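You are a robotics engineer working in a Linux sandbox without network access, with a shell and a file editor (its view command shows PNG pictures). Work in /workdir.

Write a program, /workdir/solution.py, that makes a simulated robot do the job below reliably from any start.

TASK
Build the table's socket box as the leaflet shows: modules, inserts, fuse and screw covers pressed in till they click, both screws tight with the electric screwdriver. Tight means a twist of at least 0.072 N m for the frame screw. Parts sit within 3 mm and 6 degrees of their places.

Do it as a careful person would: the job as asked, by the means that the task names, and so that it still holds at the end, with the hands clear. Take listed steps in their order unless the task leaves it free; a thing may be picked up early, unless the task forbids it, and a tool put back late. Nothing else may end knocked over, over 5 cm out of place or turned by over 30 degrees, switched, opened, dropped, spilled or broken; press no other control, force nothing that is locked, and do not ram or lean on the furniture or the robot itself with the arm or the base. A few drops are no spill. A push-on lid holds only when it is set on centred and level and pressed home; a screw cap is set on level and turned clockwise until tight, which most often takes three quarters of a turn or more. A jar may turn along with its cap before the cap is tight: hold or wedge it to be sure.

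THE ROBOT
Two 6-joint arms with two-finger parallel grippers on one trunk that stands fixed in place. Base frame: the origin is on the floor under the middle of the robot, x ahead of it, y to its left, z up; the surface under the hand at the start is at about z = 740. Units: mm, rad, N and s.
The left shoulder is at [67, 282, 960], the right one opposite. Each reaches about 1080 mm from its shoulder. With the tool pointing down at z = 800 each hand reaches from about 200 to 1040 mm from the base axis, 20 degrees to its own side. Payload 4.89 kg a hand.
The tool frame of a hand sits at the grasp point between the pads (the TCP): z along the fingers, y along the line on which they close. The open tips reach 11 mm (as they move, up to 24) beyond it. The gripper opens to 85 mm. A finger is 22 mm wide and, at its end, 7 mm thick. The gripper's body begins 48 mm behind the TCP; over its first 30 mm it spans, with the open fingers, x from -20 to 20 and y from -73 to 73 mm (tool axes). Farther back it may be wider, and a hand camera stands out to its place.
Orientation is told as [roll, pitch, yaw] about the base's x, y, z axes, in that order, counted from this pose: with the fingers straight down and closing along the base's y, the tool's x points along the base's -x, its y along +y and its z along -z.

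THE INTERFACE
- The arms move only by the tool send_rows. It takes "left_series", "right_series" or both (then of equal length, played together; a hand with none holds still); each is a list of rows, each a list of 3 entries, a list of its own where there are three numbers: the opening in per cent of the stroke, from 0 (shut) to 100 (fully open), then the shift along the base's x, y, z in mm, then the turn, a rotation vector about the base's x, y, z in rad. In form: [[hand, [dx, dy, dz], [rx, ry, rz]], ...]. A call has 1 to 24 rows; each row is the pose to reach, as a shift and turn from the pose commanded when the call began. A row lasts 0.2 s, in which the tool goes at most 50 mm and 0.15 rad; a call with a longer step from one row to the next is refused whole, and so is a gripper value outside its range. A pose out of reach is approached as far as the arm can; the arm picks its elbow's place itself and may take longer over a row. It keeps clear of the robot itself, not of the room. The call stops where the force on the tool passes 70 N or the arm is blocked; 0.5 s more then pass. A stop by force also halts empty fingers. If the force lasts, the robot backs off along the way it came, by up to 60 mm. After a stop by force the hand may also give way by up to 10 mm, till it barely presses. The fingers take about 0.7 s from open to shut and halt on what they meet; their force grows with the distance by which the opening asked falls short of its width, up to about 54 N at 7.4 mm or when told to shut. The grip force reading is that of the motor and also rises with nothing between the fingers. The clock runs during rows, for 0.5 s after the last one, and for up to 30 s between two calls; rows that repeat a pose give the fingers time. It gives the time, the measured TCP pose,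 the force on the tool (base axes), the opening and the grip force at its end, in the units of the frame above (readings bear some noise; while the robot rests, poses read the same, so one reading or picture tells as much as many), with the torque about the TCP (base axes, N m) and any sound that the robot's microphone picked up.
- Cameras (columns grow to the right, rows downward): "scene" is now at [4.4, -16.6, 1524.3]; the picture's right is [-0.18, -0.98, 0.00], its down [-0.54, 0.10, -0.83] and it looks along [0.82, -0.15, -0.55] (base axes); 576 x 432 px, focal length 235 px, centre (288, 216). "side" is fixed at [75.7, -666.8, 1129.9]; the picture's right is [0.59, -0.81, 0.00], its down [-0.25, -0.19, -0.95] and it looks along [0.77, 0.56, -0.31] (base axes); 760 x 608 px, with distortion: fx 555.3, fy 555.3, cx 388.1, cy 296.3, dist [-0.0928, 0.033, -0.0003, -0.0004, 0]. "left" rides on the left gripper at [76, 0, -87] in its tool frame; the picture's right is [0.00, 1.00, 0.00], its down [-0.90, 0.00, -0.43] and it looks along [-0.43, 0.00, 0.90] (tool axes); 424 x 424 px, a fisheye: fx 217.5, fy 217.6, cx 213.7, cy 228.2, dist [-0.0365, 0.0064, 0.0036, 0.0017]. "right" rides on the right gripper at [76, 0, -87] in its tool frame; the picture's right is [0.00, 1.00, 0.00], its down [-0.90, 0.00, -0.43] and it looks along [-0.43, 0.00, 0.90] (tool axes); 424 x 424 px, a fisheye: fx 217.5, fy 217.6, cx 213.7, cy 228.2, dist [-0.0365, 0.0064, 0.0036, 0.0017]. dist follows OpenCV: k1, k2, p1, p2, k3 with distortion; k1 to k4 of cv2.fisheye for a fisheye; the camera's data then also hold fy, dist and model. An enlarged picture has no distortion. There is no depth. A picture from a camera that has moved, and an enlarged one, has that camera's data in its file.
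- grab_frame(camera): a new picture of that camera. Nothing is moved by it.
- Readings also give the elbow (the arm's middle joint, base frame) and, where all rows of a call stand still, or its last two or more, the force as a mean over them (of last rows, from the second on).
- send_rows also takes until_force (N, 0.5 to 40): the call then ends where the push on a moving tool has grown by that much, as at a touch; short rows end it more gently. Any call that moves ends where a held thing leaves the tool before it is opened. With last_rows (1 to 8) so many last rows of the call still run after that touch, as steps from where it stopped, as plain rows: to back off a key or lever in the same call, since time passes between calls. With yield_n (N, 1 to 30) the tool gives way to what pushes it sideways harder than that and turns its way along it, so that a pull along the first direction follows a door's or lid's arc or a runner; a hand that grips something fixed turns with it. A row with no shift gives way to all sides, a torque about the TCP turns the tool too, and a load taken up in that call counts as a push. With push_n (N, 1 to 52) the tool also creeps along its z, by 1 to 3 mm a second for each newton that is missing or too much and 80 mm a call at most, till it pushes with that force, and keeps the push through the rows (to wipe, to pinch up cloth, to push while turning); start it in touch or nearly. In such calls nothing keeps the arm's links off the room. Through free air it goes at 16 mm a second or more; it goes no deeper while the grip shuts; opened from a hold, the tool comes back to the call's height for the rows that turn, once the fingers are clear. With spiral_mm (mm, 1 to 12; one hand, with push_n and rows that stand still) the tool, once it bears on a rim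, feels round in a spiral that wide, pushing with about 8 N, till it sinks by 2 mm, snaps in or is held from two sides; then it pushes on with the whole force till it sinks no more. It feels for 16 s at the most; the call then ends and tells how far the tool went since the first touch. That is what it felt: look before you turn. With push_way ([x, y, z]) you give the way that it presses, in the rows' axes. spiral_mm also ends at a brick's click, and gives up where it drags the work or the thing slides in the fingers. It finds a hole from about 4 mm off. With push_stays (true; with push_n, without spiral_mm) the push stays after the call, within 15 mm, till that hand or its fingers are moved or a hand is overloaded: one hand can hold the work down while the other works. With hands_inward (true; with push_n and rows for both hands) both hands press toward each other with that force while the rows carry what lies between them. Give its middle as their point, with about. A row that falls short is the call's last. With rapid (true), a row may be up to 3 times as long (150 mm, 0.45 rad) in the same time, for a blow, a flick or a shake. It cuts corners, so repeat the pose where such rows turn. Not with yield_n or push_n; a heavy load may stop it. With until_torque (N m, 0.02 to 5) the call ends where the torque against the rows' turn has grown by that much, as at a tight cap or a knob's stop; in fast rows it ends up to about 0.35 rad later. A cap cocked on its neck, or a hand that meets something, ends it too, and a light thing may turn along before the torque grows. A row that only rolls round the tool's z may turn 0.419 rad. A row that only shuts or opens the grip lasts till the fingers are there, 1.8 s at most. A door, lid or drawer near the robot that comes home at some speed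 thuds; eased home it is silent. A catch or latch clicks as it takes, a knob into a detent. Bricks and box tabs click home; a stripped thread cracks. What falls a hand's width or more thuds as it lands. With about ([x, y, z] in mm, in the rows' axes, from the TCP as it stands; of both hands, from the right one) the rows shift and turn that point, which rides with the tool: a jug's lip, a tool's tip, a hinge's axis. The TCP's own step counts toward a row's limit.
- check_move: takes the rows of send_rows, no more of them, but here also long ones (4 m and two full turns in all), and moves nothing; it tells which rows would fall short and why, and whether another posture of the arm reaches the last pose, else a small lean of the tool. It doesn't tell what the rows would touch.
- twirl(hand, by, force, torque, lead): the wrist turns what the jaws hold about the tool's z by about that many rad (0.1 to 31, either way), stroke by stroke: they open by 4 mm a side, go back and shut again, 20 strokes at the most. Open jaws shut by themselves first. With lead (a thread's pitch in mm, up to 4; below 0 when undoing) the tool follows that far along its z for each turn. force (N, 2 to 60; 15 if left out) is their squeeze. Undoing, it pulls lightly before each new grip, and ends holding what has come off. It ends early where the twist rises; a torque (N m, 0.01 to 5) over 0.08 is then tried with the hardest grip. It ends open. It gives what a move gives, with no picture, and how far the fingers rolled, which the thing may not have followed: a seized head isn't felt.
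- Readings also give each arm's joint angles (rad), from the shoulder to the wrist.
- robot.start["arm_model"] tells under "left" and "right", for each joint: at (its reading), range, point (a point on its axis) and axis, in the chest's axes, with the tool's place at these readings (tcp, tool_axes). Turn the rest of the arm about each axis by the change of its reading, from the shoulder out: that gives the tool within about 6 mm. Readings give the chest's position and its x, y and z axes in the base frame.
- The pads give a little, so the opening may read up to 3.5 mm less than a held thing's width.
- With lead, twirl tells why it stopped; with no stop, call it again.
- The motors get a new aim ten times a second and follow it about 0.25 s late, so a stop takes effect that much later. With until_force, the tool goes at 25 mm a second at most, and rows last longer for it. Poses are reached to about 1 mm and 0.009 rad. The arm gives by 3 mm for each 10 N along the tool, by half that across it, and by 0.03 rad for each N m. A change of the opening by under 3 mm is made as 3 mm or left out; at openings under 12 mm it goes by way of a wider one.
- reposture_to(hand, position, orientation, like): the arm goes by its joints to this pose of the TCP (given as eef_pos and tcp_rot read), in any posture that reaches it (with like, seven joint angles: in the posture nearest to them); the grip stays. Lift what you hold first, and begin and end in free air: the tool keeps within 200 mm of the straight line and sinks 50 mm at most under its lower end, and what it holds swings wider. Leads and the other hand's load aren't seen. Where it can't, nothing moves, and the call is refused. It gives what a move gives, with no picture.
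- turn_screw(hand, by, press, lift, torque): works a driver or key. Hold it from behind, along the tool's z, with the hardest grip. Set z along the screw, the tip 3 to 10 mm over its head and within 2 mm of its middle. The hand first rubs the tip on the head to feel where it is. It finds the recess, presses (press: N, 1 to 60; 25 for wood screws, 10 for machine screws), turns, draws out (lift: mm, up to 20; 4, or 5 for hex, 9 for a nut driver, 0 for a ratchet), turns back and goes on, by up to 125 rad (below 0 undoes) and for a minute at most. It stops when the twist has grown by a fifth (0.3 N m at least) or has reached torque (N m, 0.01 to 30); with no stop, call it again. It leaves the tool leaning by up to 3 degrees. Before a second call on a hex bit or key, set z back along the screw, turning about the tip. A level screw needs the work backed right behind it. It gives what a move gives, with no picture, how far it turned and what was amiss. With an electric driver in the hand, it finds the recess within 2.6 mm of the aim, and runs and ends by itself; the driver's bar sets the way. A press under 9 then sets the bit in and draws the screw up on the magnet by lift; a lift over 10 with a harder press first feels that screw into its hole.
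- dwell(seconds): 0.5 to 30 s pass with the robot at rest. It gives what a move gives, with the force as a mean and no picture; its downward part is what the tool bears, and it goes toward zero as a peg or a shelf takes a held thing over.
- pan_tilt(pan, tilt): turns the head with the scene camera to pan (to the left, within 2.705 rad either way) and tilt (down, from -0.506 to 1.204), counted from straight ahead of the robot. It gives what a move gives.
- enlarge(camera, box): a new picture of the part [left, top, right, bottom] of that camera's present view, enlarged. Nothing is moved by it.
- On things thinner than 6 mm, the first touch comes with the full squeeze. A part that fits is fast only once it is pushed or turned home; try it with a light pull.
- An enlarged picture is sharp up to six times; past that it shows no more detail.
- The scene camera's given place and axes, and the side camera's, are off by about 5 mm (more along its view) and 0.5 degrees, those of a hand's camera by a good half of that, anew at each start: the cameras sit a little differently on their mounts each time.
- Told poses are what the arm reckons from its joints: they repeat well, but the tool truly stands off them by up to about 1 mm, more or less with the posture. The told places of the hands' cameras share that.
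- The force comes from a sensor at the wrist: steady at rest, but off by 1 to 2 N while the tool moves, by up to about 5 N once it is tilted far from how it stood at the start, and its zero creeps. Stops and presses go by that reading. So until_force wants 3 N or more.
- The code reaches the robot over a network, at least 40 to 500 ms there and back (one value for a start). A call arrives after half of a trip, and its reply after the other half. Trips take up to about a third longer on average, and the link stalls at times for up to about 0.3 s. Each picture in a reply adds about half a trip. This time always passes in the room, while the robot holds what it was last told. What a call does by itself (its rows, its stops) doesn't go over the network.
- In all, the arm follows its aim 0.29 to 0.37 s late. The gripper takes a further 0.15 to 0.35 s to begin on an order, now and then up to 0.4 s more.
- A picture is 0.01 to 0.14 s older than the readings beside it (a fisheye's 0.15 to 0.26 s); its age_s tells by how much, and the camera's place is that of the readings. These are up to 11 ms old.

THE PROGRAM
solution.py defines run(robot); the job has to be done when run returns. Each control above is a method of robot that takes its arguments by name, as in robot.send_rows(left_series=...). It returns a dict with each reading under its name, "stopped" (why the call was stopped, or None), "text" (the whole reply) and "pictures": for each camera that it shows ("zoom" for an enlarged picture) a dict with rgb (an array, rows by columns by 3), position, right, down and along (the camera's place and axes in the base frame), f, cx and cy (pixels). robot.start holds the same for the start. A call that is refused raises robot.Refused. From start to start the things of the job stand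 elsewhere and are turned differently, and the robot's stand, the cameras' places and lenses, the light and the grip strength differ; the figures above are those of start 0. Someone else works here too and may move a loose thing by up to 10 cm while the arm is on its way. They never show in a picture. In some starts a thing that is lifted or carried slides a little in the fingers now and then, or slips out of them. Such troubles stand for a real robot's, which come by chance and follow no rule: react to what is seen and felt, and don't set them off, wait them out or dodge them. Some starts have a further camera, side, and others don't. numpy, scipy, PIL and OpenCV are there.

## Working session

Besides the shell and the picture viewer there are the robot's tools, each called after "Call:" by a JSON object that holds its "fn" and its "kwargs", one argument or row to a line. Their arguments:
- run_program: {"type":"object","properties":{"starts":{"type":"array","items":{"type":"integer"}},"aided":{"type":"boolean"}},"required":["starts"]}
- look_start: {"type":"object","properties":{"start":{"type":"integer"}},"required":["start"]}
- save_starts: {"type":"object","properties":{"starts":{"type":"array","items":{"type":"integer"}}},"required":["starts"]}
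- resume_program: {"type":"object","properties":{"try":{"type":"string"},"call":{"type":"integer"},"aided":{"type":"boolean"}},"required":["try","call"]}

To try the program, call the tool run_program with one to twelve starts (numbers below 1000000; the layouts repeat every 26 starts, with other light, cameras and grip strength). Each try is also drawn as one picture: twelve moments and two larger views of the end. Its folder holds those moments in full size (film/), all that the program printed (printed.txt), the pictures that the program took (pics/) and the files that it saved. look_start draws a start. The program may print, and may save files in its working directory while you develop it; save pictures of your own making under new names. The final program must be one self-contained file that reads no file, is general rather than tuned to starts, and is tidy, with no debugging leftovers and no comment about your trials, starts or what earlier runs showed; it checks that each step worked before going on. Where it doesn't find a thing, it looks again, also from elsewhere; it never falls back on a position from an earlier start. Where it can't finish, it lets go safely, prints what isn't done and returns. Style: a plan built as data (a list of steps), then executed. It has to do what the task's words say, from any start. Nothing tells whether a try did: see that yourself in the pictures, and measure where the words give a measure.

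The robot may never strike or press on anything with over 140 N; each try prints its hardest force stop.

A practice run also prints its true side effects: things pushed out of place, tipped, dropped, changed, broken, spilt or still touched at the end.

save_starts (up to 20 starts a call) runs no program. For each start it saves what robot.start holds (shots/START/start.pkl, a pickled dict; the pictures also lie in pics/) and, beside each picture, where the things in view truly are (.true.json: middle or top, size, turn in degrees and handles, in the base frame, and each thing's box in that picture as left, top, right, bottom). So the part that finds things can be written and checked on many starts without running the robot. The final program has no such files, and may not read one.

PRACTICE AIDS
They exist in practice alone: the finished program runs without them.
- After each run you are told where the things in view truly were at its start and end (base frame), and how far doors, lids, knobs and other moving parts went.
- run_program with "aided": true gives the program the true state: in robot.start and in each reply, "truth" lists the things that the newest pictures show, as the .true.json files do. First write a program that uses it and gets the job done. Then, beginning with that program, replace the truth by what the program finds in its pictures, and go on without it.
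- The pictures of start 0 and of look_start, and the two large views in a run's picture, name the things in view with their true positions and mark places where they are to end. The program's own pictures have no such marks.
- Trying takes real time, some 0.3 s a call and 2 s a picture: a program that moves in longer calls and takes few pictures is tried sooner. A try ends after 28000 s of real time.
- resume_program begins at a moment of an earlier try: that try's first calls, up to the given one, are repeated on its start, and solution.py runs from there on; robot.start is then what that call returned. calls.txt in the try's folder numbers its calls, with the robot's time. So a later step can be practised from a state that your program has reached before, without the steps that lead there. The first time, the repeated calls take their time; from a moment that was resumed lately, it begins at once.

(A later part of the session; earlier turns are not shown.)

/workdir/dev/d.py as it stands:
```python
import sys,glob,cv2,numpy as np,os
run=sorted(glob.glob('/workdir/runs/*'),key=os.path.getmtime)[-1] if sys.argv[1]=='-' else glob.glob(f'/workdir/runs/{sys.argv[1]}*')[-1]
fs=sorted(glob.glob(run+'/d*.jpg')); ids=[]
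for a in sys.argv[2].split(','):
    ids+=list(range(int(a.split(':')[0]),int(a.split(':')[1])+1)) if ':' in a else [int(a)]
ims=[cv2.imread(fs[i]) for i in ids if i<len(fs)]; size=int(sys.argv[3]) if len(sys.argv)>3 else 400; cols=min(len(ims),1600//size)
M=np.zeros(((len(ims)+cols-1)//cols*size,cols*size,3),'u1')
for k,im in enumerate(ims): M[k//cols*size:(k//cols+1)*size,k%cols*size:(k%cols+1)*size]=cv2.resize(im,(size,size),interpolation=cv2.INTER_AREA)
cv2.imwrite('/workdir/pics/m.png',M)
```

```bash
cd /workdir; grep -n "70 N\|force on the tool\|passes\|overload" runs/080_start106/trace.txt | cut -c1-260 | head; n=$(grep -n "70 N\|force on the tool" runs/080_start106/trace.txt | head -1 | cut -d: -f1); sed -n "$((n-14)),$((n+8))p" runs/080_start106/trace.txt | cut -c1-240
```

```text
49:      r n7 d[-0.  -0.  -8.8] at [802.9 114.5 806.4] err [0.06 0.27 6.24] [-2. -6.  2.] F[-0. -1.  1.] w0.0 {'until_force': 4.0} stopped in row 5 (right hand): the force on the tool changed by as much as was asked; the commanded pose now lies on the row's li
89:      r n7 d[-0.1 -0.  -8.7] at [ 818.9 -232.   804.2] err [-0.39  0.36  5.5 ] [-1. -0.  1.] F[-0. -0.  1.] w0.0 {'until_force': 4.0} stopped in row 6 (right hand): the force on the tool changed by as much as was asked; the commanded pose now lies on the ro
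115:      l n20 d[  0.    0.  -29.6] at [802.5  63.2 819.7] err [ 0.57 -0.11 10.37] [-1. -3. -2.] F[ 0.  0. -0.] w44.8 {'until_force': 4.0} stopped in row 16 (left hand): the force on the tool changed by as much as was asked; the commanded pose now lies on the
121:      l n20 d[  0.    0.  -29.4] at [802.2  63.1 834.9] err [-0.3  -0.08  7.57] [ 2. -3.  3.] F[-0.  1.  0.] w31.4 {'until_force': 4.0} stopped in row 18 (left hand): the force on the tool changed by as much as was asked; the commanded pose now lies on the
148:      l n20 d[  0.    0.  -29.1] at [804.   27.7 819.6] err [-0.45  0.43 11.  ] [ 4. -4.  2.] F[ 0. -1. -0.] w44.8 {'until_force': 4.0} stopped in row 15 (left hand): the force on the tool changed by as much as was asked; the commanded pose now lies on the
155:      l n20 d[ -0.   -0.  -29.7] at [805.2  14.6 818.9] err [ 0.26  0.15 24.43] [-4.  2.  0.] F[ 0. -0.  0.] w0.0 {'until_force': 4.0} stopped in row 7 (left hand): the force on the tool changed by as much as was asked; the commanded pose now lies on the r
184:      l n20 d[  0.    0.  -29.2] at [808.  -35.2 820.6] err [ 1.000e-02 -7.900e-01  1.127e+01] [ 1. -3. -0.] F[-0. -1.  1.] w44.8 {'until_force': 4.0} stopped in row 16 (left hand): the force on the tool changed by as much as was asked; the commanded pose 
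191:      l n20 d[ -0.1   0.  -29.8] at [808.6 -35.2 819.7] err [ 0.59 -0.14 24.91] [ 3. -0. -0.] F[-1. -0.  1.] w0.0 {'until_force': 4.0} stopped in row 7 (left hand): the force on the tool changed by as much as was asked; the commanded pose now lies on the r
220:      l n20 d[  0.    0.  -29.1] at [810.1 -71.6 819.3] err [ 0.26 -0.42 11.15] [-0. -0.  0.] F[ 0. -3.  1.] w44.8 {'until_force': 4.0} stopped in row 16 (left hand): the force on the tool changed by as much as was asked; the commanded pose now lies on the
226:      l n20 d[  0.    0.  -29.3] at [811.2 -87.4 837.6] err [ 0.22  0.16 10.81] [ 1. -0.  0.] F[ 0. -1.  1.] w0.0 {'until_force': 4.0} stopped in row 16 (left hand): the force on the tool changed by as much as was asked; the commanded pose now lies on the 
      r n3 d[ 0.  0. 10.] at [ 942.3 -165.   788.4] err [ 0.32  0.14 -0.27] [-0. -2. -0.] F[-0. -1. -1.] w16.6   
      r n15 d[-140.3  261.1   45. ] at [801.9  95.7 834.1] err [ 0.2  -0.33  0.47] [-0.  6.  3.] F[-0. -1. -0.] w16.6   
      r n3 d[-9.5 17.6 -8.4] at [791.9 113.6 825.4] err [-0.37  0.04  0.13] [-0.  2. -5.] F[ 1. -1.  0.] w16.6 {'until_force': 9}  
  #3 held 0.88 [ 0.2 -0.1  0.1] 0.0 true-est [-0.1 -1.   1. ] tilt 1/0
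  #4 confirm housing 0.91 [ 0.7  0.5 -0.3]
  line up [ 0.25  0.35 -0.28] 0.009
      r n2 d[-0.1  0.3 -0.2] at [791.9 113.5 825.3] err [-0.22 -0.37  0.19] [-1.  4. -0.] F[ 1. -1. -0.] w16.6   
      r n13 d[  0.   0. -18.] at [792.2 113.6 806.9] err [ 0.12 -0.21 -0.24] [-0.  3. -0.] F[ 0. -2.  0.] w16.6 {'until_force': 4.0}  
  in: touched False sunk 12.2 of 11.8 force [ 0. -2.  0.] 
      r n1 d[0. 0. 0.] at [792.2 113.7 806.9] err [ 0.1  -0.07 -0.2 ] [-0.  2. -0.] F[ 0. -2.  0.] w24.8   
      r n4 d[ 0.   0.  25.2] at [792.  113.7 832.3] err [-0.12 -0.06  0.04] [-0.  2. -0.] F[-0. -1.  0.] w24.8   
      r n1 d[0. 0. 0.] at [791.9 113.8 832.2] err [-0.2   0.05 -0.07] [-0.  2. -0.] F[-0. -0.  0.] w0.0   
      r n2 d[10.9  0.6  5.8] at [802.4 113.8 838.4] err [-0.52 -0.52  0.29] [-1.  4.  0.] F[-0. -1.  0.] w0.0   
      r n20 d[  0.    0.  -29.2] at [803.  114.4 809.3] err [0.16 0.17 0.38] [-0.  3.  0.] F[ 0. -0.  0.] w0.0 {'until_force': 4.0}  
      r n7 d[-0.  -0.  -8.8] at [802.9 114.5 806.4] err [0.06 0.27 6.24] [-2. -6.  2.] F[-0. -1.  1.] w0.0 {'until_force': 4.0} stopped in row 5 (right hand): the force on the tool changed by as much as was asked; the commanded pose now lie
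      r n5 d[0. 0. 0.] at [802.9 114.6 806.3] err [ 0.   0.1 -0.1] [ 2. -4.  1.] F[-5. -5. 20.] w0.0 {'push_n': 20, 'push_way': [0, 0, -1]}  
  press right lean 15: first 0.3, at 20 N 0.2 [-5. -5. 20.] 
      r n5 d[ 0.  -0.3 31.8] at [803.2 114.4 825.8] err [  0.28   0.08 -12.31] [2. 7. 1.] F[-0. -1. -0.] w0.0   
      r n3 d[-0.3 -0.1 12.3] at [802.6 113.7 838.2] err [-0.32 -0.62  0.09] [ 2. -1.  1.] F[-0. -1. -0.] w0.0   
ck 61 2 fit in the grommet
      r n16 d[ -35.5 -588.5   -7.9] at [ 767.2 -474.6  830.4] err [-0.09 -0.11  0.1 ] [ 2. -1.  1.] F[-0. -1.  0.] w0.0   
      r n2 d[ -1.3 -22.2 -16.5] at [ 765.9 -496.3  813.9] err [-0.05  0.44  0.06] [ 1.  4. -6.] F[ 0. -0.  0.] w0.0 {'until_force': 9}  
  #5 inspect grommet 0.95 lead 6.2 [ 1.6  0.3 -0.7] true-est [-0.8  0.2  0.7] tilt 0/2
```

```bash
cd /workdir; grep -v '^      ' runs/080_start100/trace.txt | sed -n '/17 tighten the screw 1/,/19 put in the driver/p' | grep -v '^    draw' | cut -c1-200 | head -70; cat src/05_dev.py | sed -n '1,71p' | grep -n "def trace" -A12
```

```text
ck 1012 17 tighten the screw 1
driver: r w42 45>45 c2.2
  #165 confirm driver 0.91 [ 1.9  0.6 -0.1]
  take: touched None floor 187.3 force [-1.  1. -1.]
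  take: width 41.9 force [-1.  1. -1.] seat [ 0.2 -0.8  0.3]
  bit height -0.2
  #166 head housing 0.74 [-8.3  8.3  0. ]
  #167 head driver 0.25 [-10.8   4.6  -0. ] [  -1.   -0. -145.]
  tighten nudge [0. 0.] at [ 1.1 -0.3] depth 7.7 height -0.7  [-0.3  1.2 -3.2]
  tighten nudge [-5.  0.] at [-5.7  0. ] depth 5.8 height -1.0  [-0.9  0.9  8.9]
  tighten nudge [6.5 0. ] at [6.2 0.5] depth 7.8 height -0.8  [-0.6  0.7 -3.3]
  tighten nudge [-1.5  4.5] at [-1.6  4.6] depth 8.1 height -1.1  [-0.6  1.1 -3.7]
  tighten nudge [-2.  -4.5] at [-1.8 -4.3] depth 8.0 height -1.0  [-0.8  0.7 -3.4]
  tighten nudge [ 4.5 -5. ] at [ 4.9 -5.2] depth 8.0 height -1.0  [-0.5  0.7 -3.7]
  tighten nudge [4.5 5. ] at [4.3 4.8] depth 7.9 height -0.9  [-0.4  1.3 -3.5]
  tighten nudge [-7.5  5. ] at [-7.8  5. ] depth 7.9 height -0.9  [-0.5  1.2 -3.2]
  tighten nudge [-8.  -4.5] at [-6.3 -7.4] depth 7.8 height -0.8  [ 0.5 -0.3 -4.6]
  tighten nudge [1. 0.] at [-1.4  3. ] depth 7.9 height -0.9  [-0.2  1.2 -3.6]
  tighten nudge [-9.  -2.5] at [-8.9 -2.8] depth -0.1 height 7.1  [-0.4  0.9 -3.6]
  tighten nudge [-6.  -0.5] at [-6.1 -0.9] depth 5.9 height -0.7  [-1.3  1.5  8.7]
  tighten nudge [-9.   1.5] at [-9.6  1. ] depth 0.0 height 7.0  [-0.2  1.1 -3.5]
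  tighten nudge [-10.  -3.] at [-9.4 -3.2] depth 0.2 height 6.8  [-0.6  1.5 -3.3]
  bit height 1.7
  #168 head stand 0.72 [-8.6 14.9 -0. ]
  #169 head driver 0.28 [-5.7 -0.5 -0. ] [  1.  -0. -33.]
  hole [0. 0.] None
  in: touched True sunk 64.3 of 67.3 force [-0.  1. -3.] 
driver: r w42 45>45 c2.6
  #170 confirm driver 0.92 [ 1.1  0.5 -0.1]
  take: touched None floor 190.9 force [ 0.  1. -1.]
  take: width 41.9 force [ 0.  1. -1.] seat [ 0.   0.3 -0.9]
  bit height 0.8
  #171 head housing 0.74 [-1.3 10.2  0. ]
  #172 head driver 0.25 [-7.  1.  0.] [ 0. -0. -5.]
  tighten nudge [0. 0.] at [ 1.7 -0.5] depth 2.0 height 0.1 heard: click [0.5 0.6 8.4]
ck 1198 18 tighten the screw 2
  bit height -0.4
  #173 head housing 0.77 [-2.   6.3  0. ]
  #174 head driver 0.80 [-5.  -2.4 -0. ] [ -1.  -0. -15.]
  tighten nudge [0. 0.] at [-1.  -1.2] depth 1.3 height -0.1 heard: click [ 2.7 -0.6  8.3]
ck 1217 19 put in the driver
26:def trace(arm, goal, rows, options):
27-    note(f"      {arm.side[0]} n{len(rows)} d{np.round(rows[-1][1], 1)} at {arm.tool[:3, 3].round(1)} err {(arm.tool - goal)[:3, 3].round(2)} {(1000 * turn_vector(arm.tool[:3, :3] @ goal[:3, :3].T)).round(0)} F{arm.force.round(0)} w{arm.opening} {options or ''} {arm.stopped or ''} {[l for l in arm.text.splitlines() if l.startswith('heard')] or ''}", 9)
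28-class Counting:
29-    def __init__(s, robot, n=0): s._r, s.n, s.start, s.Refused, s.last = robot, n, robot.start, robot.Refused, robot.start
30-    def __getattr__(s, name):
31-        f = getattr(s._r, name)
32-        def g(**k):
33-            r = f(**k); s.n += 1; s.last = r
34-            for t in r.get('truth') or []: TRUTH[t['name'] + str(t.get('id', ''))] = t
35-            return r
36-        return g
37-TRUTH = {}
38-def checkpoint(b, label):
```

```bash
cd /workdir; grep -o "stopped in row [0-9]* ([a-z]* hand): [^;]*" runs/080_start106/trace.txt | sed 's/.*hand): //' | sort | uniq -c; n=$(grep -n "stopped" runs/080_start106/trace.txt | grep -v "changed by as much" | grep -v "left the tool" | grep -v "spiral\|felt" | head -1 | cut -d: -f1); echo $n; sed -n "$((n-8)),$((n+6))p" runs/080_start106/trace.txt | cut -c1-330
```

```text
      3 it sank and bears again, or is held from two sides
     88 the force on the tool changed by as much as was asked
      1 the force on the tool passed its limit at 70 N (the readings are from after the stop)
765
  #90 held 0.79 [ 0.1  0.2 -0. ] 0.0 true-est [-0.8 -0.6  1.1] tilt 0/0
  #91 confirm housing 0.79 [-1.4  0.8 -0.3]
  line up [-1.35  0.51  0.24] 0.007
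      l n2 d[-1.6  0.7 -0.1] at [806.   -4.2 819.4] err [-0.31 -0.19 -0.36] [-6.  4. -4.] F[ 0.  1. -2.] w55.9   
      l n14 d[  0.    0.  -18.5] at [806.5  -4.3 809.9] err [ 0.24 -0.26  8.7 ] [-13.  -4.  -3.] F[-0.  1. -1.] w55.9 {'until_force': 4.0} stopped in row 10 (left hand): the force on the tool changed by as much as was asked; the commanded pose now lies on the row's line, as far along as the tool got 
  in: touched True sunk 3.1 of 12.6 force [-0.  1. -1.] 
      l n5 d[0. 0. 0.] at [806.8  -4.3 801.4] err [ 0.3  0.  -8.5] [23.  5.  2.] F[1. 0. 2.] w55.9 {'push_n': 8, 'push_way': [0, 0, -1]}  
  push 0: sunk 12.8 moved [ 0.3  0.  -8.5]  
      l n1 d[0. 0. 0.] at [808.4  -4.  803. ] err [1.6 0.3 1.6] [ -4. -13.   3.] F[-0.  1. -0.] w60.3  stopped in row 1 (left hand): the force on the tool passed its limit at 70 N (the readings are from after the stop); the commanded pose is now the measured one 
      l n4 d[ 0.   0.  20.8] at [809.1  -3.6 823.6] err [ 0.7   0.4  -0.19] [-2.  2.  0.] F[ 0.  1. -0.] w64.4   
      l n17 d[-348.8  453.8  226.3] at [ 460.3  449.6 1050. ] err [ 0.3 -0.4  0. ] [-4.  0. -5.] F[ 0.  1. -0.] w64.4   
      r n10 d[ 310.1  192.7 -186.9] at [ 770.2 -257.7  863.5] err [-0.02 -0.56  0.5 ] [ 6. -2.  4.] F[-0. -1. -1.] w0.0   
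      r n3 d[ 49.   30.5 -29.6] at [ 819.6 -226.4  833.6] err [0.41 0.31 0.11] [ 6.  0. -2.] F[-0. -1. -1.] w0.0 {'until_force': 9}  
      r n17 d[  0.   0. -24.] at [ 819.3 -226.4  815.3] err [0.04 0.26 5.79] [ 5.  0. -1.] F[-0. -0.  1.] w0.0 {'until_force': 4.0} stopped in row 15 (right hand): the force on the tool changed by as much as was asked; the commanded pose now lies on the row's line, as far along as the tool got 
      r n5 d[0. 0. 0.] at [ 819.3 -226.5  815.2] err [ 0.  -0.1 -0.1] [-2. -2. -0.] F[-6. -2. 19.] w0.0 {'push_n': 20, 'push_way': [0, 0, -1]}  
```

```bash
cd /workdir; sed -n "738,757p" runs/080_start106/trace.txt | cut -c1-200; python3 dev/d.py 080_start106 90,91 500; grep -l "passed its limit" runs/0[67]*_start*/trace.txt runs/080*/trace.txt | while read f; do echo $f; grep -B3 "passed its limit" $f | cut -c1-170; done | tail -50
```

```text
      r n5 d[-115.8  146.8  -17.2] at [702.  -45.3 831.4] err [ 0.1  -0.11 -0.09] [-1.  2.  1.] F[-0. -1. -1.] w0.0   
      r n2 d[-10.1  12.8 -25.1] at [691.8 -32.  806.7] err [-0.03  0.43  0.36] [-0.  7. -0.] F[ 0. -2. -0.] w0.0 {'until_force': 9}  
  #88 inspect frame 0.86 lead 10.0 [ 0.  -0.7  0.6] true-est [-0.1 -0.1 -1.1] tilt 0/0
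frame: l w56 0>0 c0.7
      l n1 d[0. 0. 0.] at [ 460.   450.  1048.9] err [-0.02 -0.08 -0.92] [0. 2. 2.] F[ 0.  1. -0.] w64.0   
      r n18 d[-231.8 -417.7  243.6] at [ 460.5 -449.2 1049.6] err [ 0.5  0.8 -0.4] [ 7.  2. -4.] F[ 0. -1. -1.] w0.0   
      l n16 d[ 250.1 -495.  -224.6] at [710.1 -44.3 824.3] err [-0.06  0.62 -0.8 ] [2. 0. 2.] F[-0.  1. -0.] w64.0   
      l n3 d[  0.   -0.1 -47.7] at [710.  -45.1 776.7] err [-0.16 -0.18 -0.53] [3. 0. 2.] F[0. 1. 0.] w64.0 {'until_force': 9}  
  #89 confirm frame 0.86 [ 0.6  0.2 -0.4]
      l n2 d[ 0.7  0.2 -0.3] at [711.  -45.3 776.5] err [ 0.2  -0.59 -0.36] [ 2. -0.  2.] F[0. 1. 1.] w64.0   
      l n18 d[  0.    0.  -24.5] at [711.1 -44.8 758.2] err [0.27 0.01 5.9 ] [ 1. -0.  2.] F[1. 1. 1.] w64.0 {'until_force': 4} stopped in row 17 (left hand): the force on the tool changed by as much 
      l n11 d[-0.3 -0.  -5.9] at [711.2 -44.8 758.2] err [0.37 0.01 5.9 ] [ 1. -0.  2.] F[1. 1. 1.] w64.0 {'until_force': 4} stopped in row 5 (left hand): the force on the tool changed by as much as w
  take: touched -0.2 floor 3.5 force [1. 1. 1.]
      l n2 d[-0.4  0.1  3.5] at [710.2 -44.8 761.4] err [-0.6  -0.09 -0.31] [ 2. -0.  2.] F[ 0.  1. -0.] w64.0   
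      l n1 d[0. 0. 0.] at [710.1 -44.8 761.5] err [-0.4  -0.04 -0.05] [ 0. -0. -1.] F[ 0.  1. -0.] w55.9   
  take: width 55.9 force [ 0.  1. -0.] seat [ 0.1  0.7 -0.3]
      l n3 d[ 0.  0. 10.] at [710.4 -44.6 771.7] err [0.03 0.17 0.16] [ 0.  2. -1.] F[ 0.  1. -2.] w55.9   
      l n6 d[71.2 29.2 60. ] at [781.7 -15.3 831.4] err [ 0.13  0.21 -0.18] [ 3.  3. -7.] F[-0.  1. -2.] w55.9   
      l n4 d[ 26.3  10.8 -11.7] at [807.8  -4.5 819.5] err [-0.1   0.21 -0.38] [ 0. -4. -1.] F[-0.  1. -2.] w55.9 {'until_force': 9}  
  #90 held 0.79 [ 0.1  0.2 -0. ] 0.0 true-est [-0.8 -0.6  1.1] tilt 0/0
runs/080_start106/trace.txt
  in: touched True sunk 3.1 of 12.6 force [-0.  1. -1.] 
      l n5 d[0. 0. 0.] at [806.8  -4.3 801.4] err [ 0.3  0.  -8.5] [23.  5.  2.] F[1. 0. 2.] w55.9 {'push_n': 8, 'push_way': [0, 0, -1]}  
  push 0: sunk 12.8 moved [ 0.3  0.  -8.5]  
      l n1 d[0. 0. 0.] at [808.4  -4.  803. ] err [1.6 0.3 1.6] [ -4. -13.   3.] F[-0.  1. -0.] w60.3  stopped in row 1 (left hand): the force on the tool passed its limi
```

View /workdir/pics/m.png

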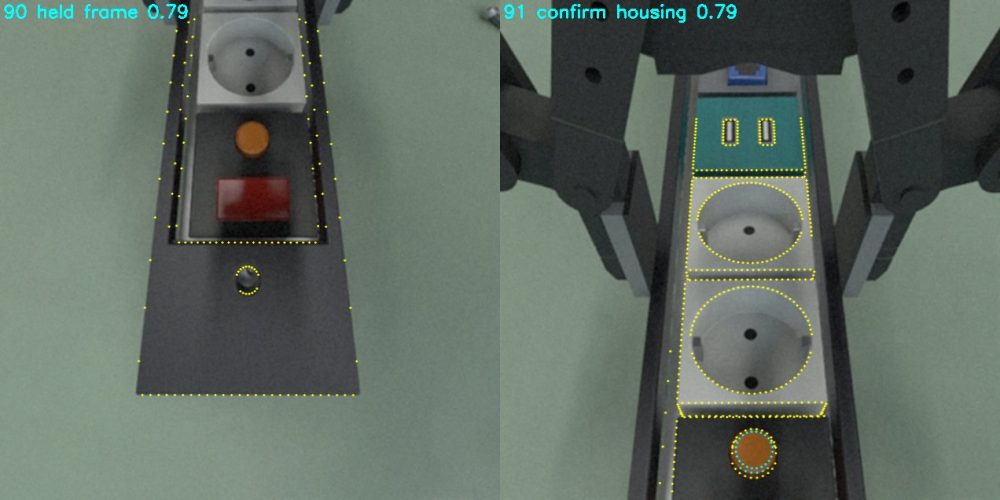

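```bash
cd /workdir; cat src/30_shapes.py src/35_parts.py
```

```text
# ----------------------------------------------------------------------------
# Shapes: the edges, colours and bulk of things, in their own frames
# ----------------------------------------------------------------------------

class Boxes:
    """Solid boxes, which block the view and the way."""

    def __init__(self, poses=(), halves=()):
        self.poses, self.halves = np.reshape(poses, (-1, 4, 4)), np.reshape(halves, (-1, 3))

    @staticmethod
    def between(low, high, axes=None):
        box = Boxes(pose(np.add(low, high) / 2), np.abs(np.subtract(high, low)) / 2)
        return box.moved(pose(axes=axes))

    def __add__(self, other):
        return Boxes(np.concatenate([self.poses, other.poses]), np.concatenate([self.halves, other.halves]))

    def moved(self, t):
        return Boxes(t @ self.poses, self.halves)

    def grown(self, by):
        return Boxes(self.poses, np.maximum(self.halves + by, 0.01))

    def corners(self):
        signs = np.array(list(itertools.product((-1, 1), repeat=3)))
        return apply(self.poses, self.halves[:, None] * signs)

    def points(self, spacing=16.0):
        """Points throughout the boxes, their corners among them."""
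        grids = [itertools.product(*(np.linspace(-h, h, 2 + int(2 * h / spacing)) for h in half)) for half in self.halves]
        return np.vstack([apply(box, list(points)) for box, points in zip(self.poses, grids)])

    def near(self, points, distance):
        """Those boxes that may come within this distance of the points."""
        points, corners = np.reshape(points, (-1, 3)), self.corners()
        keep = ((corners.min(1) < points.max(0) + distance) & (corners.max(1) > points.min(0) - distance)).all(1)
        return Boxes(self.poses[keep], self.halves[keep])

    def distance(self, points, limit=70.0):
        """From each point to the nearest box, up to the limit; below zero inside one."""
        flat = points.reshape(-1, 3)
        least = np.array(np.broadcast_to(limit, points.shape[:-1]), float).ravel()
        close, corners = np.arange(len(flat)), self.corners()
        for k in np.argsort(-corners[..., 2].max(1)):
            low, high, box = corners[k].min(0), corners[k].max(0), self.poses[k]
            some = close = close[flat[close, 2] - least[close] < high[2]]
            for axis in (1, 0):
                some = some[np.abs(flat[some, axis] - box[axis, 3]) < (high - low)[axis] / 2 + least[some]]
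            beyond = np.abs((flat[some] - box[:3, 3]) @ box[:3, :3]) - self.halves[k]
            outside = np.linalg.norm(np.maximum(beyond, 0), axis=1)
            least[some] = np.minimum(least[some], outside + np.minimum(beyond.max(1), 0))
        return least.reshape(points.shape[:-1])

    def hide(self, points, eye):
        """Which of the points are hidden from the eye."""
        if not len(self.poses) or not len(points):
            return np.zeros(len(points), bool)
        back = inverse(self.poses)
        start = apply(back, points)
        rays = point_of(back, eye)[:, None] - start
        rays = np.where(np.abs(rays) < 1e-9, 1e-9, rays)
        middle, spread = -start / rays, self.halves[:, None] / np.abs(rays)
        enter, leave = (middle - spread).max(-1), (middle + spread).min(-1)
        return ((enter < leave) & (leave > 0) & (enter < 1)).any(0)


def rectangle(half_x, half_y, x=0.0, y=0.0):
    return np.array([(-half_x, -half_y), (half_x, -half_y), (half_x, half_y), (-half_x, half_y)]) + (x, y)


def circle(radius, x=0.0, y=0.0):
    """A polygon whose sides touch the circle at their middles."""
    corners = heading(np.arange(24) * math.tau / 24)[:, :2]
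    return corners * radius / math.cos(math.pi / 24) + (x, y)


def within(outline, point, margin):
    return cv2.pointPolygonTest(np.float32(outline), (float(point[0]), float(point[1])), True) > margin


class Shape:
    """A thing as the camera and the fingers meet it.

    edges: rows of the centre of the rounding (3), the direction (3), the normals of the two
    faces (3 each), the rounding's radius, and how clear the edge is when both faces show.
    spots: rows of a point on the surface (3) and its normal (3); colours: what each looks like.
    tells: the point, normal and colour of those spots that show which way round it lies.
    """

    def __init__(self, spacing):
        self.spacing = spacing
        self.edges, self.spots, self.colours = np.zeros((0, 14)), np.zeros((0, 6)), np.zeros(0, "U12")
        self.boxes, self.tells = Boxes(), []

    @property
    def middle(self):
        return (self.edges[:, :3].min(0) + self.edges[:, :3].max(0)) / 2

    @property
    def size(self):
        return np.linalg.norm(np.ptp(self.edges[:, :3], axis=0))

    def edge(self, a, b, first, second, rounding=0.0, crease=None, inset=0.0):
        a, b, first, second = (np.asarray(v, float) for v in (a, b, first, second))
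        length, way = np.linalg.norm(b - a) - 2 * inset, unit(b - a)
        count = np.clip(round(length / self.spacing), 1, 32)        # long edges must not outweigh the others
        start = a + inset * way - rounding * (first + second) / (1 + first @ second)
        crease = 1 / (1 + 3 * rounding ** 2) if crease is None else crease
        rows = [[*(start + way * length * (k + 0.5) / count), *way, *first, *second, rounding, crease]
                for k in range(count)]
        self.edges = np.vstack([self.edges, rows])
        return self

    def spot(self, point, normal, colour):
        self.spots = np.vstack([self.spots, [*point, *normal]])
        self.colours = np.append(self.colours, colour)
        return self

    def tell(self, point, normal, colour):
        self.tells.append((np.array(point, float), normal, colour))
        return self

    @staticmethod
    def sides(outline, z):
        corners = np.column_stack([outline, np.full(len(outline), z)])
        return [(a, b, unit(np.cross(b - a, Z))) for a, b in zip(corners, np.roll(corners, -1, 0))]

    def rim(self, outline, z, up=1, outward=1, rounding=0.0):
        """The edge round a level face, or (outward -1) round a hole or (0) a print on it."""
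        for a, b, normal in self.sides(outline, z):
            self.edge(a, b, up * Z, outward * normal if outward else up * Z, rounding,
                      inset=0 if len(outline) > 20 else rounding + 0.3)
        return self

    def face(self, outline, z, colour, up=1, margin=1.0):
        low, high = outline.min(0) + 1.5 * margin, outline.max(0) - 1.5 * margin
        counts = np.maximum(((high - low) / (2 * self.spacing)).round().astype(int) + 1, 2)
        for point in itertools.product(*map(np.linspace, low, high, counts)):
            if within(outline, point, margin / 2):
                self.spot((*point, z), up * Z, colour)
        return self

    def walls(self, outline, low, high, colour, rounding=0.0):
        sides = self.sides(outline, 0)
        for (a, b, normal), (_, _, following) in zip(sides, sides[1:] + sides[:1]):
            if np.cross(normal, following)[2] > 0:
                self.edge(b + low * Z, b + high * Z, normal, following, rounding, inset=rounding + 0.3)
            count = max(1, round(np.linalg.norm(b - a) / (4 * self.spacing)))
            for k, level in itertools.product(range(count if colour else 0), (0.3, 0.7)):
                self.spot(a + (b - a) * (k + 0.5) / count + (low + level * (high - low)) * Z, normal, colour)
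        return self

    def prism(self, outline, low, high, colour, rounding=0.0):
        self.rim(outline, high, 1, 1, rounding).rim(outline, low, -1, 1, rounding)
        self.face(outline, high, colour).face(outline, low, colour, -1)
        return self.walls(outline, low, high, colour, rounding)

    def solid(self, low, high, axes=None):
        self.boxes += Boxes.between(low, high, axes)
        return self

    def block(self, half_x, half_y, low, high, colour, rounding=0.0):
        self.prism(rectangle(half_x, half_y), low, high, colour, rounding)
        return self.solid((-half_x, -half_y, low), (half_x, half_y, high))

    def turned(self, profile, colour):
        """A body of revolution about z; the profile gives (radius, z) from the bottom up."""
        profile = np.array(profile, float)
        normals = unit(np.diff(profile, axis=0)[:, ::-1] * (1, -1))
        for (radius, z), below, above in zip(profile[1:], normals, normals[1:]):
            bend = below[0] * above[1] - below[1] * above[0]
            for a, b, out in self.sides(circle(radius), z) if bend > 0 else ():
                self.edge(a, b, below[0] * out + below[1] * Z, above[0] * out + above[1] * Z, crease=bend ** 4)
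        for (radius, low), (upper, high), normal in zip(profile, profile[1:], normals):
            count = round(math.hypot(upper - radius, high - low) / (2 * self.spacing))
            for k, out in itertools.product((np.arange(count) + 0.5) / max(count, 1), heading(np.arange(10) * 0.628)):
                self.spot((radius + k * (upper - radius)) * out + (low + k * (high - low)) * Z,
                          normal[0] * out + normal[1] * Z, colour)
            for angle in np.arange(4) * math.pi / 2 if radius == upper else ():
                first, second = heading(angle), heading(angle + math.pi / 2)
                corner = radius * (first + second)
                self.edge(corner + low * Z, corner + high * Z, first, second, radius, crease=0, inset=0.2)
                self.solid((-0.92 * radius, -0.38 * radius, low), (0.92 * radius, 0.38 * radius, high),
                           turn(angle / 2 * Z))
        return self

    def blank(self, outline, z):
        """Leaves open what this part of the top face looks like."""
        keep = [normal_z < 0.9 or abs(height - z) > 4 or not within(outline, (x, y), -1)
                for x, y, height, _, _, normal_z in self.spots]
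        self.spots, self.colours = self.spots[keep], self.colours[keep]
        return self

    def mark(self, outline, z, colour=None, hole=False):
        """A print on the top face, or a hole in it."""
        self.blank(outline, z).rim(outline, z, outward=-1 if hole else 0)
        return self.face(outline, z, colour) if colour else self

    def add(self, other, place):
        """Takes in another shape, which stands at this place."""
        for name in ("edges", "spots"):
            rows = getattr(other, name).copy()
            for first in range(0, min(12, rows.shape[1]), 3):
                rows[:, first:first + 3] = rows[:, first:first + 3] @ place[:3, :3].T
            rows[:, :3] += place[:3, 3]
            setattr(self, name, np.vstack([getattr(self, name), rows]))
        self.colours = np.concatenate([self.colours, other.colours])
        self.boxes += other.boxes.moved(place)
        return self


# ----------------------------------------------------------------------------
# The parts. Each stands in its own frame as it does in the finished box:
# x to the right as seen from the FRONT label, z up, the origin in its middle
# ----------------------------------------------------------------------------

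BAYS = 49.0 * (np.arange(6) - 2.5)
SCREW_X, POCKET_X, FUSE_X, SLOT_X = 155.0, 10.5, 11.0, 173.5
SCREW_TOP = 9.5     # how high the top of a screw's head is over its middle
THREAD = 4.2        # how far a screw goes down as it is tightened
RECESS = 2.8        # how deep the driver's bit goes into that
CATCH = 3.55        # a loose insert stands higher than this over its own pocket, and lower over another
DECALS = {"blue": (3.7, 4.4), "yellow": (3.7, 4.4), "purple": (2.2, 3.0), "green": (2.7, 2.7)}     # a point on each outline
LEFT_INSERTS = {"grey carrier": "blue insert", "beige carrier": "purple insert"}


def housing_shape():
    end = np.array([(179, -28), (179, -10.5), (173.5, -10.5), (173.5, -15.5), (164.5, -15.5),
                    (164.5, 15.5), (173.5, 15.5), (173.5, 10.5), (179, 10.5), (179, 28)])
    outline = np.vstack([end, -end])
    shape = Shape(2.0).solid((-179, -28, -20), (179, 28, -12))
    for a, b, normal in shape.sides(outline, 20):
        shape.edge(a, b, Z, normal, inset=0.3)
    shape.walls(rectangle(179, 28), -20, 20, None).face(outline, 20, "aluminium")
    for x in BAYS:
        shape.mark(rectangle(23, 23, x), 20, "aluminium", hole=True)
    for x in BAYS[1:] - 24.5:
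        shape.solid((x - 1.5, -28, -20), (x + 1.5, 28, 20))
    for sign in (-1, 1):
        shape.mark(circle(2.7, sign * SCREW_X), 20, hole=True)
        shape.solid((-179, sign * 23, -20), (179, sign * 28, 20))
        shape.solid((sign * 145.5, -28, -20), (sign * 179, 28, 20))
    for x in (-139, -145, -133, -87, -81, -75):
        shape.tell((x, -28, 2.5), -Y, "label").tell((-x, 28, 2.5), Y, "not label")
    return shape


def frame_shape():
    shape = Shape(2.0).prism(rectangle(179, 28), -5.5, 5.5, "black", 0.6)
    window = rectangle(146.5, 23.4)
    shape.mark(window, 5.5, hole=True).rim(window, -5.5, -1, -1)
    for sign in (-1, 1):
        shape.mark(circle(3.25, sign * SCREW_X), 5.5, hole=True)
        shape.solid((-179, sign * 23.4, -5.5), (179, sign * 28, 5.5))
        shape.solid((sign * 146.5, -28, -5.5), (sign * 179, 28, 5.5))
        for x in np.linspace(-140, 140, 40):
            shape.spot((x, sign * 25.6, 5.5), Z, "black")
    return shape


def module_shape(colour):
    shape, top, foot = Shape(2.0), rectangle(22.5, 22.5), rectangle(22.2, 22.2)
    shape.rim(top, 22, rounding=0.3).face(top, 22, colour).walls(top, -6.5, 22, colour, 0.3)
    shape.rim(foot, -22, -1, 1, 1.8).face(foot, -22, colour, -1).walls(foot, -22, -6.5, colour, 1.8)
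    return shape.solid((-22.2, -22.2, -22), (22.2, 22.2, 6)).solid((-22.5, -22.5, -6.5), (22.5, 22.5, 22))


def switch_shape():
    shape = module_shape("black").mark(rectangle(7, 13, -10.3), 25, "red")
    for x, y in rectangle(4, 9, -10.3):
        shape.tell((x, y, 25), Z, "red").tell((-x, y, 22), Z, "not red")
    return shape.mark(circle(6.5, FUSE_X), 22, hole=True).solid((-17.3, -13, 22), (-3.3, 13, 25))


def mains_shape():
    shape = module_shape("white").mark(circle(19.5), 22, "white", hole=True)
    shape.boxes = Boxes.between((-22.2, -22.2, -22), (22.2, 22.2, 6.5))
    for angle in np.arange(4) * math.pi / 2:
        shape.solid((19.5, -22.5, -6.5), (22.5, 22.5, 22), turn(angle * Z))
        shape.solid((19.5, -8, 6.5), (23.5, 8, 22), turn((angle + math.pi / 4) * Z))
        shape.tell(9.5 * heading(angle) + 6.5 * Z, Z, "white" if angle % math.pi else "hole")
    for x, y in circle(19.5)[1::3]:
        shape.tell((x, y, 22), Z, "edge")
    return shape


def charger_shape():
    shape = module_shape("teal")
    for y in (-7.7, 7.7):
        shape.mark(rectangle(8, 3, 0, y), 22, "not teal").tell((y, 0, 22), Z, "teal")
        for x in (-4, 0, 4):
            shape.tell((x, y, 22), Z, "not teal")
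    return shape


def carrier_shape(colour):
    shape = module_shape(colour)
    for x in (-POCKET_X, POCKET_X):
        shape.mark(rectangle(7.95, 8.95, x), 22, "hole", hole=True)
        for point in ((x, 8.95, 22), (x, -8.95, 22), (1.757 * x, 4, 22), (1.757 * x, -4, 22)):
            shape.tell(point, Z, "edge")
    return shape


def tee_shape(colour):
    half = np.array([(-8.5, -15), (-0.5, -15), (-0.5, -10), (8.5, -10)])
    shape = Shape(1.2).prism(np.vstack([half, half[::-1] * (1, -1)]), -13, 13, colour, 1.0)
    return shape.solid((-8.5, -15, -13), (-0.5, 15, 13)).solid((-0.5, -10, -13), (8.5, 10, 13))


def inlet_shape():
    shape = tee_shape("black")
    for z in (2.4, 3.4, 4.4):
        shape.tell((8.5, 0, z), X, "edge").tell((8.5, 0, -z), X, "not edge")
    return shape


def insert_shape(colour):
    shape = Shape(1.2).block(7.5, 8.5, -13, 13, colour, 1.3).blank(rectangle(6, 7), 13)
    for (x, y), corner in zip(rectangle(*DECALS[colour]), rectangle(5.5, 6.3)):
        shape.tell((x, y, 13), Z, "edge").tell((x, y, -13), -Z, "not edge").spot((*corner, 13), Z, colour)
    return shape


def fuse_shape():
    shape = Shape(1.2).turned([(2.7, -12), (4.7, -12), (6, -10.2), (6, 13), (5, 14), (0, 14)], "orange")
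    shape.turned([(0, -14), (1.7, -14), (2.7, -13), (2.7, -12)], "steel")
    for x, y in rectangle(0.8, 0.8):
        shape.tell((x, y, 14), Z, "orange").tell((x, y, -14), -Z, "not orange")
    return shape


def screw_shape():
    profile = [(0, -10), (1.6, -10), (2.4, -9), (2.4, 5.8), (4.5, 5.8), (4.5, 8.5), (3.5, 9.5), (0, 9.5)]
    return Shape(0.8).turned(profile, "steel")


def cover_shape():
    return Shape(0.8).turned([(0, -5), (8, -5), (8, 3.5), (4.8, 4.9), (0, 5.5)], "white")


def finger_shape():
    """The two pads of the open gripper, in the tool frame."""
    shape, tip = Shape(1.0), tip_length(STROKE)
    for sign in (-1, 1):
        inner, strip, outer = (sign * (STROKE / 2 + y) for y in (0.44, 2.03, 7.1))
        root = tip - 37.03
        shape.edge((-PAD_HALF, inner, root), (-PAD_HALF, inner, tip - 7), -X, -sign * Y)
        for y in (strip, outer):
            shape.edge((PAD_HALF, y, root), (PAD_HALF, y, tip - 7), X, X)
        shape.edge((PAD_HALF, strip, root), (PAD_HALF, outer, root), X, X, inset=0.5)
        shape.edge((PAD_HALF, inner, tip), (PAD_HALF, outer, tip), X, Z, 4.03, crease=0, inset=0.8)
    return shape


def leaflet_shape():
    """The lower part of the leaning leaflet; x runs along its foot."""
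    back = turn(-0.44 * X)
    sheet = Shape(8.0).edge((-210, 0, 0), (210, 0, 0), -Y, -Y)
    for x in (-210, 210):
        sheet.edge((x, 0, 0), (x, 0, 100), -Y, -Y)
    for x, z in itertools.product(np.linspace(-200, 200, 25), (6, 20, 35)):
        sheet.spot((x, 0, z), -Y, "white")
    shape = Shape(8.0).add(sheet, pose(axes=back)).solid((-212, 0, 29), (212, 60, 297), back)
    return shape.solid((-212, 2, 0), (212, 200, 4)).solid((-212, 12, 0), (212, 200, 25))


def block_shape():
    shape = Shape(3.0).block(57, 17.5, -7.5, 7.5, "wood")
    for x, radius in ((-41.3, 2.7), (0, 2.7), (41.3, 6.3)):
        shape.mark(circle(radius, x), 7.5, hole=True)
    return shape


def stand_shape():
    return Shape(3.0).block(52.5, 35, -35, 35, "wood", 0.3).mark(circle(5.3), 35, hole=True)


BIT = 112.5      # how far the tip of the driver's bit lies under its body


def driver_shape():
    """The electric screwdriver, from the tip of its bit; the red end of its bar points along -y."""
    shape = Shape(2.0).block(20.9, 20.9, BIT, BIT + 108, "orange", 5.7)
    shape.turned([(3, BIT - 25), (6.3, BIT - 25), (14.4, BIT - 16.5), (14.4, BIT)], "black")
    shape.turned([(3, 7.5), (3, BIT - 25)], "steel").solid((-0.5, -0.5, 0), (0.5, 0.5, 7.5))
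    return shape.add(Shape(1.5).block(4, 10, BIT - 13.7, BIT - 5.3, "red", 0.6), pose([0, -21, 0]))


@dataclass
class Hold:
    """Two faces to grip: how far apart, where (a box between them), and how much of them (mm2)."""
    closing: np.ndarray
    width: float
    low: tuple
    high: tuple
    area: float
    cost: float = 0.0


UPRIGHT, ON_ITS_BACK, ON_ITS_SIDE = np.eye(3), turn(math.pi / 2 * Y), turn(math.pi / 2 * X)
END_FOR_END, SCREW_REST = turn(math.pi * X), turn(math.radians(81) * Y)
ANY_SIDE = (UPRIGHT, ON_ITS_BACK, ON_ITS_SIDE, END_FOR_END, ON_ITS_BACK.T, ON_ITS_SIDE.T)


@dataclass(eq=False)
class Kind:
    """One kind of part."""
    shape: Shape
    symmetry: int = 1           # how many turns about its z leave it the same; 0 if it is round
    holds: tuple = ()
    rests: tuple = (UPRIGHT,)   # the ways in which it may lie: first the usual one, then the steadiest
    sink: float = 0.0           # how far it goes down from the rim of its place till it is home
    guided: float = 0.0         # how far of that the fingers must take it
    sure: float = 0.0           # and how far it must have gone, for it to be in and not on the rim
    springs: bool = False       # whether it may spring off if it is let go before it has clicked
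    tops: tuple = ()            # the points at which it is pressed home
    pressing: float = 0.0       # the opening of the fingers that press it
    clicks: bool = True
    seen: float = 0.5           # the least score of a picture that shows it
    told: float = 0.45          # the least match of its tells when it is the right way round

    def height(self, axes):
        """How high its origin is above the table when it rests with these axes."""
        edges = self.shape.edges
        rounded = edges[:, :3] @ axes[2] - edges[:, 12] * np.linalg.norm(np.cross(edges[:, 3:6], axes[2]), axis=1)
        return -min(rounded.min(), (self.shape.boxes.corners() @ axes[2]).min())

    def rested(self, place, ground=TABLE):
        """The pose nearest to this one in which it lies still on level ground."""
        ups = np.vstack([rest[2] @ self.alike()[:, :3, :3] for rest in self.rests]) @ place[:3, :3].T
        up = ups[ups[:, 2].argmax()]
        axes = turn(unit(np.cross(up, Z)) * math.acos(min(up[2], 1))) @ place[:3, :3]
        return pose([*place[:2, 3], ground + self.height(axes)], axes)

    def laid(self, place, rests, ground):
        """Poses in which it lies at this spot, in these ways; the first is nearest to the one given."""
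        place, middle = self.rested(place, ground), point_of(place, self.shape.middle)
        others = [self.rested(pose(middle - rest @ self.shape.middle, rest), ground) for rest in rests
                  if (self.alike()[:, :3, :3] @ rest[2] @ place[2, :3]).max() < 0.98]
        return [place, *others]

    def swing(self, place):
        """By how much its heading may have been mistaken."""
        if self.symmetry == 0 and abs(place[2, 2]) > 0.9:
            return 0.0
        return math.pi if self.shape.size < 150 else 16 / self.shape.size

    def alike(self):
        """The turns that leave it the same."""
        count = self.symmetry or 24
        return pose(axes=turn(np.arange(count)[:, None] * math.tau / count * Z))


def module(shape, symmetry=2, top=22.0, pressing=0.0):
    holds = (Hold(Y, 45, (-22, 0, -6), (22, 0, 22), 280), Hold(X, 45, (0, -22, -6), (0, 22, 22), 280),
             Hold(Y, 44, (-20, 0, -20), (20, 0, 6), 280, 0.2), Hold(X, 44, (0, -20, -20), (0, 20, 6), 280, 0.2))
    return Kind(shape, symmetry, holds, ANY_SIDE[:8 - 2 * symmetry],
                sink=32, guided=16, sure=9, tops=(top * Z,), pressing=pressing)


def tee(shape):
    holds = (Hold(X, 17, (0, -9, -12), (0, 9, 12), 170), Hold(Y, 30, (-8, 0, -12), (-1, 0, 12), 80, 0.1),
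             Hold(Y, 20, (1, 0, -12), (8, 0, 12), 80, 0.2), Hold(Z, 26, (-8, -9, 0), (8, 9, 0), 170, 0.1))
    rests = (UPRIGHT, ON_ITS_BACK.T, ON_ITS_BACK, ON_ITS_SIDE, ON_ITS_SIDE @ turn(-0.507 * Z))
    if shape.tells:     # without them, it is the same either way up
        rests += tuple(rest @ END_FOR_END for rest in (UPRIGHT, *rests[3:]))
    return Kind(shape, 1, holds, rests, sink=26, guided=10, sure=8, tops=(13 * Z,), clicks=False)


def insert(colour):
    holds = (Hold(Y, 17, (-7, 0, -12), (7, 0, 12), 130), Hold(X, 15, (0, -8, -12), (0, 8, 12), 140),
             Hold(Z, 26, (-7, -8, 0), (7, 8, 0), 150))
    return Kind(insert_shape(colour), 2, holds, (ON_ITS_BACK, UPRIGHT, ON_ITS_SIDE, END_FOR_END),
                sink=23, guided=9, sure=7.5, tops=(13 * Z,), told=0.12)


KINDS = {
    "leaflet": Kind(leaflet_shape()),
    "stand": Kind(stand_shape(), 2),
    "block": Kind(block_shape()),
    "driver": Kind(driver_shape(), 1, (Hold(X, 42, (0, -15, BIT + 62), (0, 15, BIT + 102), 600),),
                   sink=65.5, guided=65.5, sure=58),
    "housing": Kind(housing_shape(), 1,
                    (Hold(Y, 56, (-11, 0, -18), (11, 0, 20), 550), Hold(X, 3, (0, -12, -5), (0, 12, 20), 300, 0.5))),
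    "frame": Kind(frame_shape(), 2, (Hold(Y, 56, (44, 0, -5), (66, 0, 5), 200),
                                     *(Hold(Y, 4.6, (44, y, -5), (66, y, 5), 200) for y in (-25.7, 25.7))),
                  sink=12, guided=12, sure=9, tops=((-168, 0, 5.5), (168, 0, 5.5)), clicks=False),
    "switch": module(switch_shape(), 1, pressing=32),
    "mains": module(mains_shape(), top=6.5),
    "charger": module(charger_shape()),
    "grey carrier": module(carrier_shape("grey")),
    "beige carrier": module(carrier_shape("beige")),
    "inlet": tee(inlet_shape()),
    "grommet": tee(tee_shape("red")),
    "fuse": Kind(fuse_shape(), 0, (Hold(Y, 12, (0, 0, -10), (0, 0, 13), 11),), (ON_ITS_BACK, END_FOR_END),
                 sink=22, guided=8, sure=4.8, tops=(14 * Z,)),
    "cover": Kind(cover_shape(), 0, (Hold(Y, 16, (-1, 0, -4), (1, 0, 3), 18),), (UPRIGHT, ON_ITS_BACK, END_FOR_END),
                  sink=3.7, guided=3.7, sure=0.7, springs=True, tops=(5.5 * Z,)),
    "screw": Kind(screw_shape(), 0, (Hold(Y, 9, (-1.5, 0, 5.5), (1.5, 0, 8.5), 16),), (SCREW_REST, END_FOR_END),
                  sink=11.6, guided=4, sure=3, seen=0.4),
    **{f"{colour} insert": insert(colour) for colour in DECALS},
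}
```

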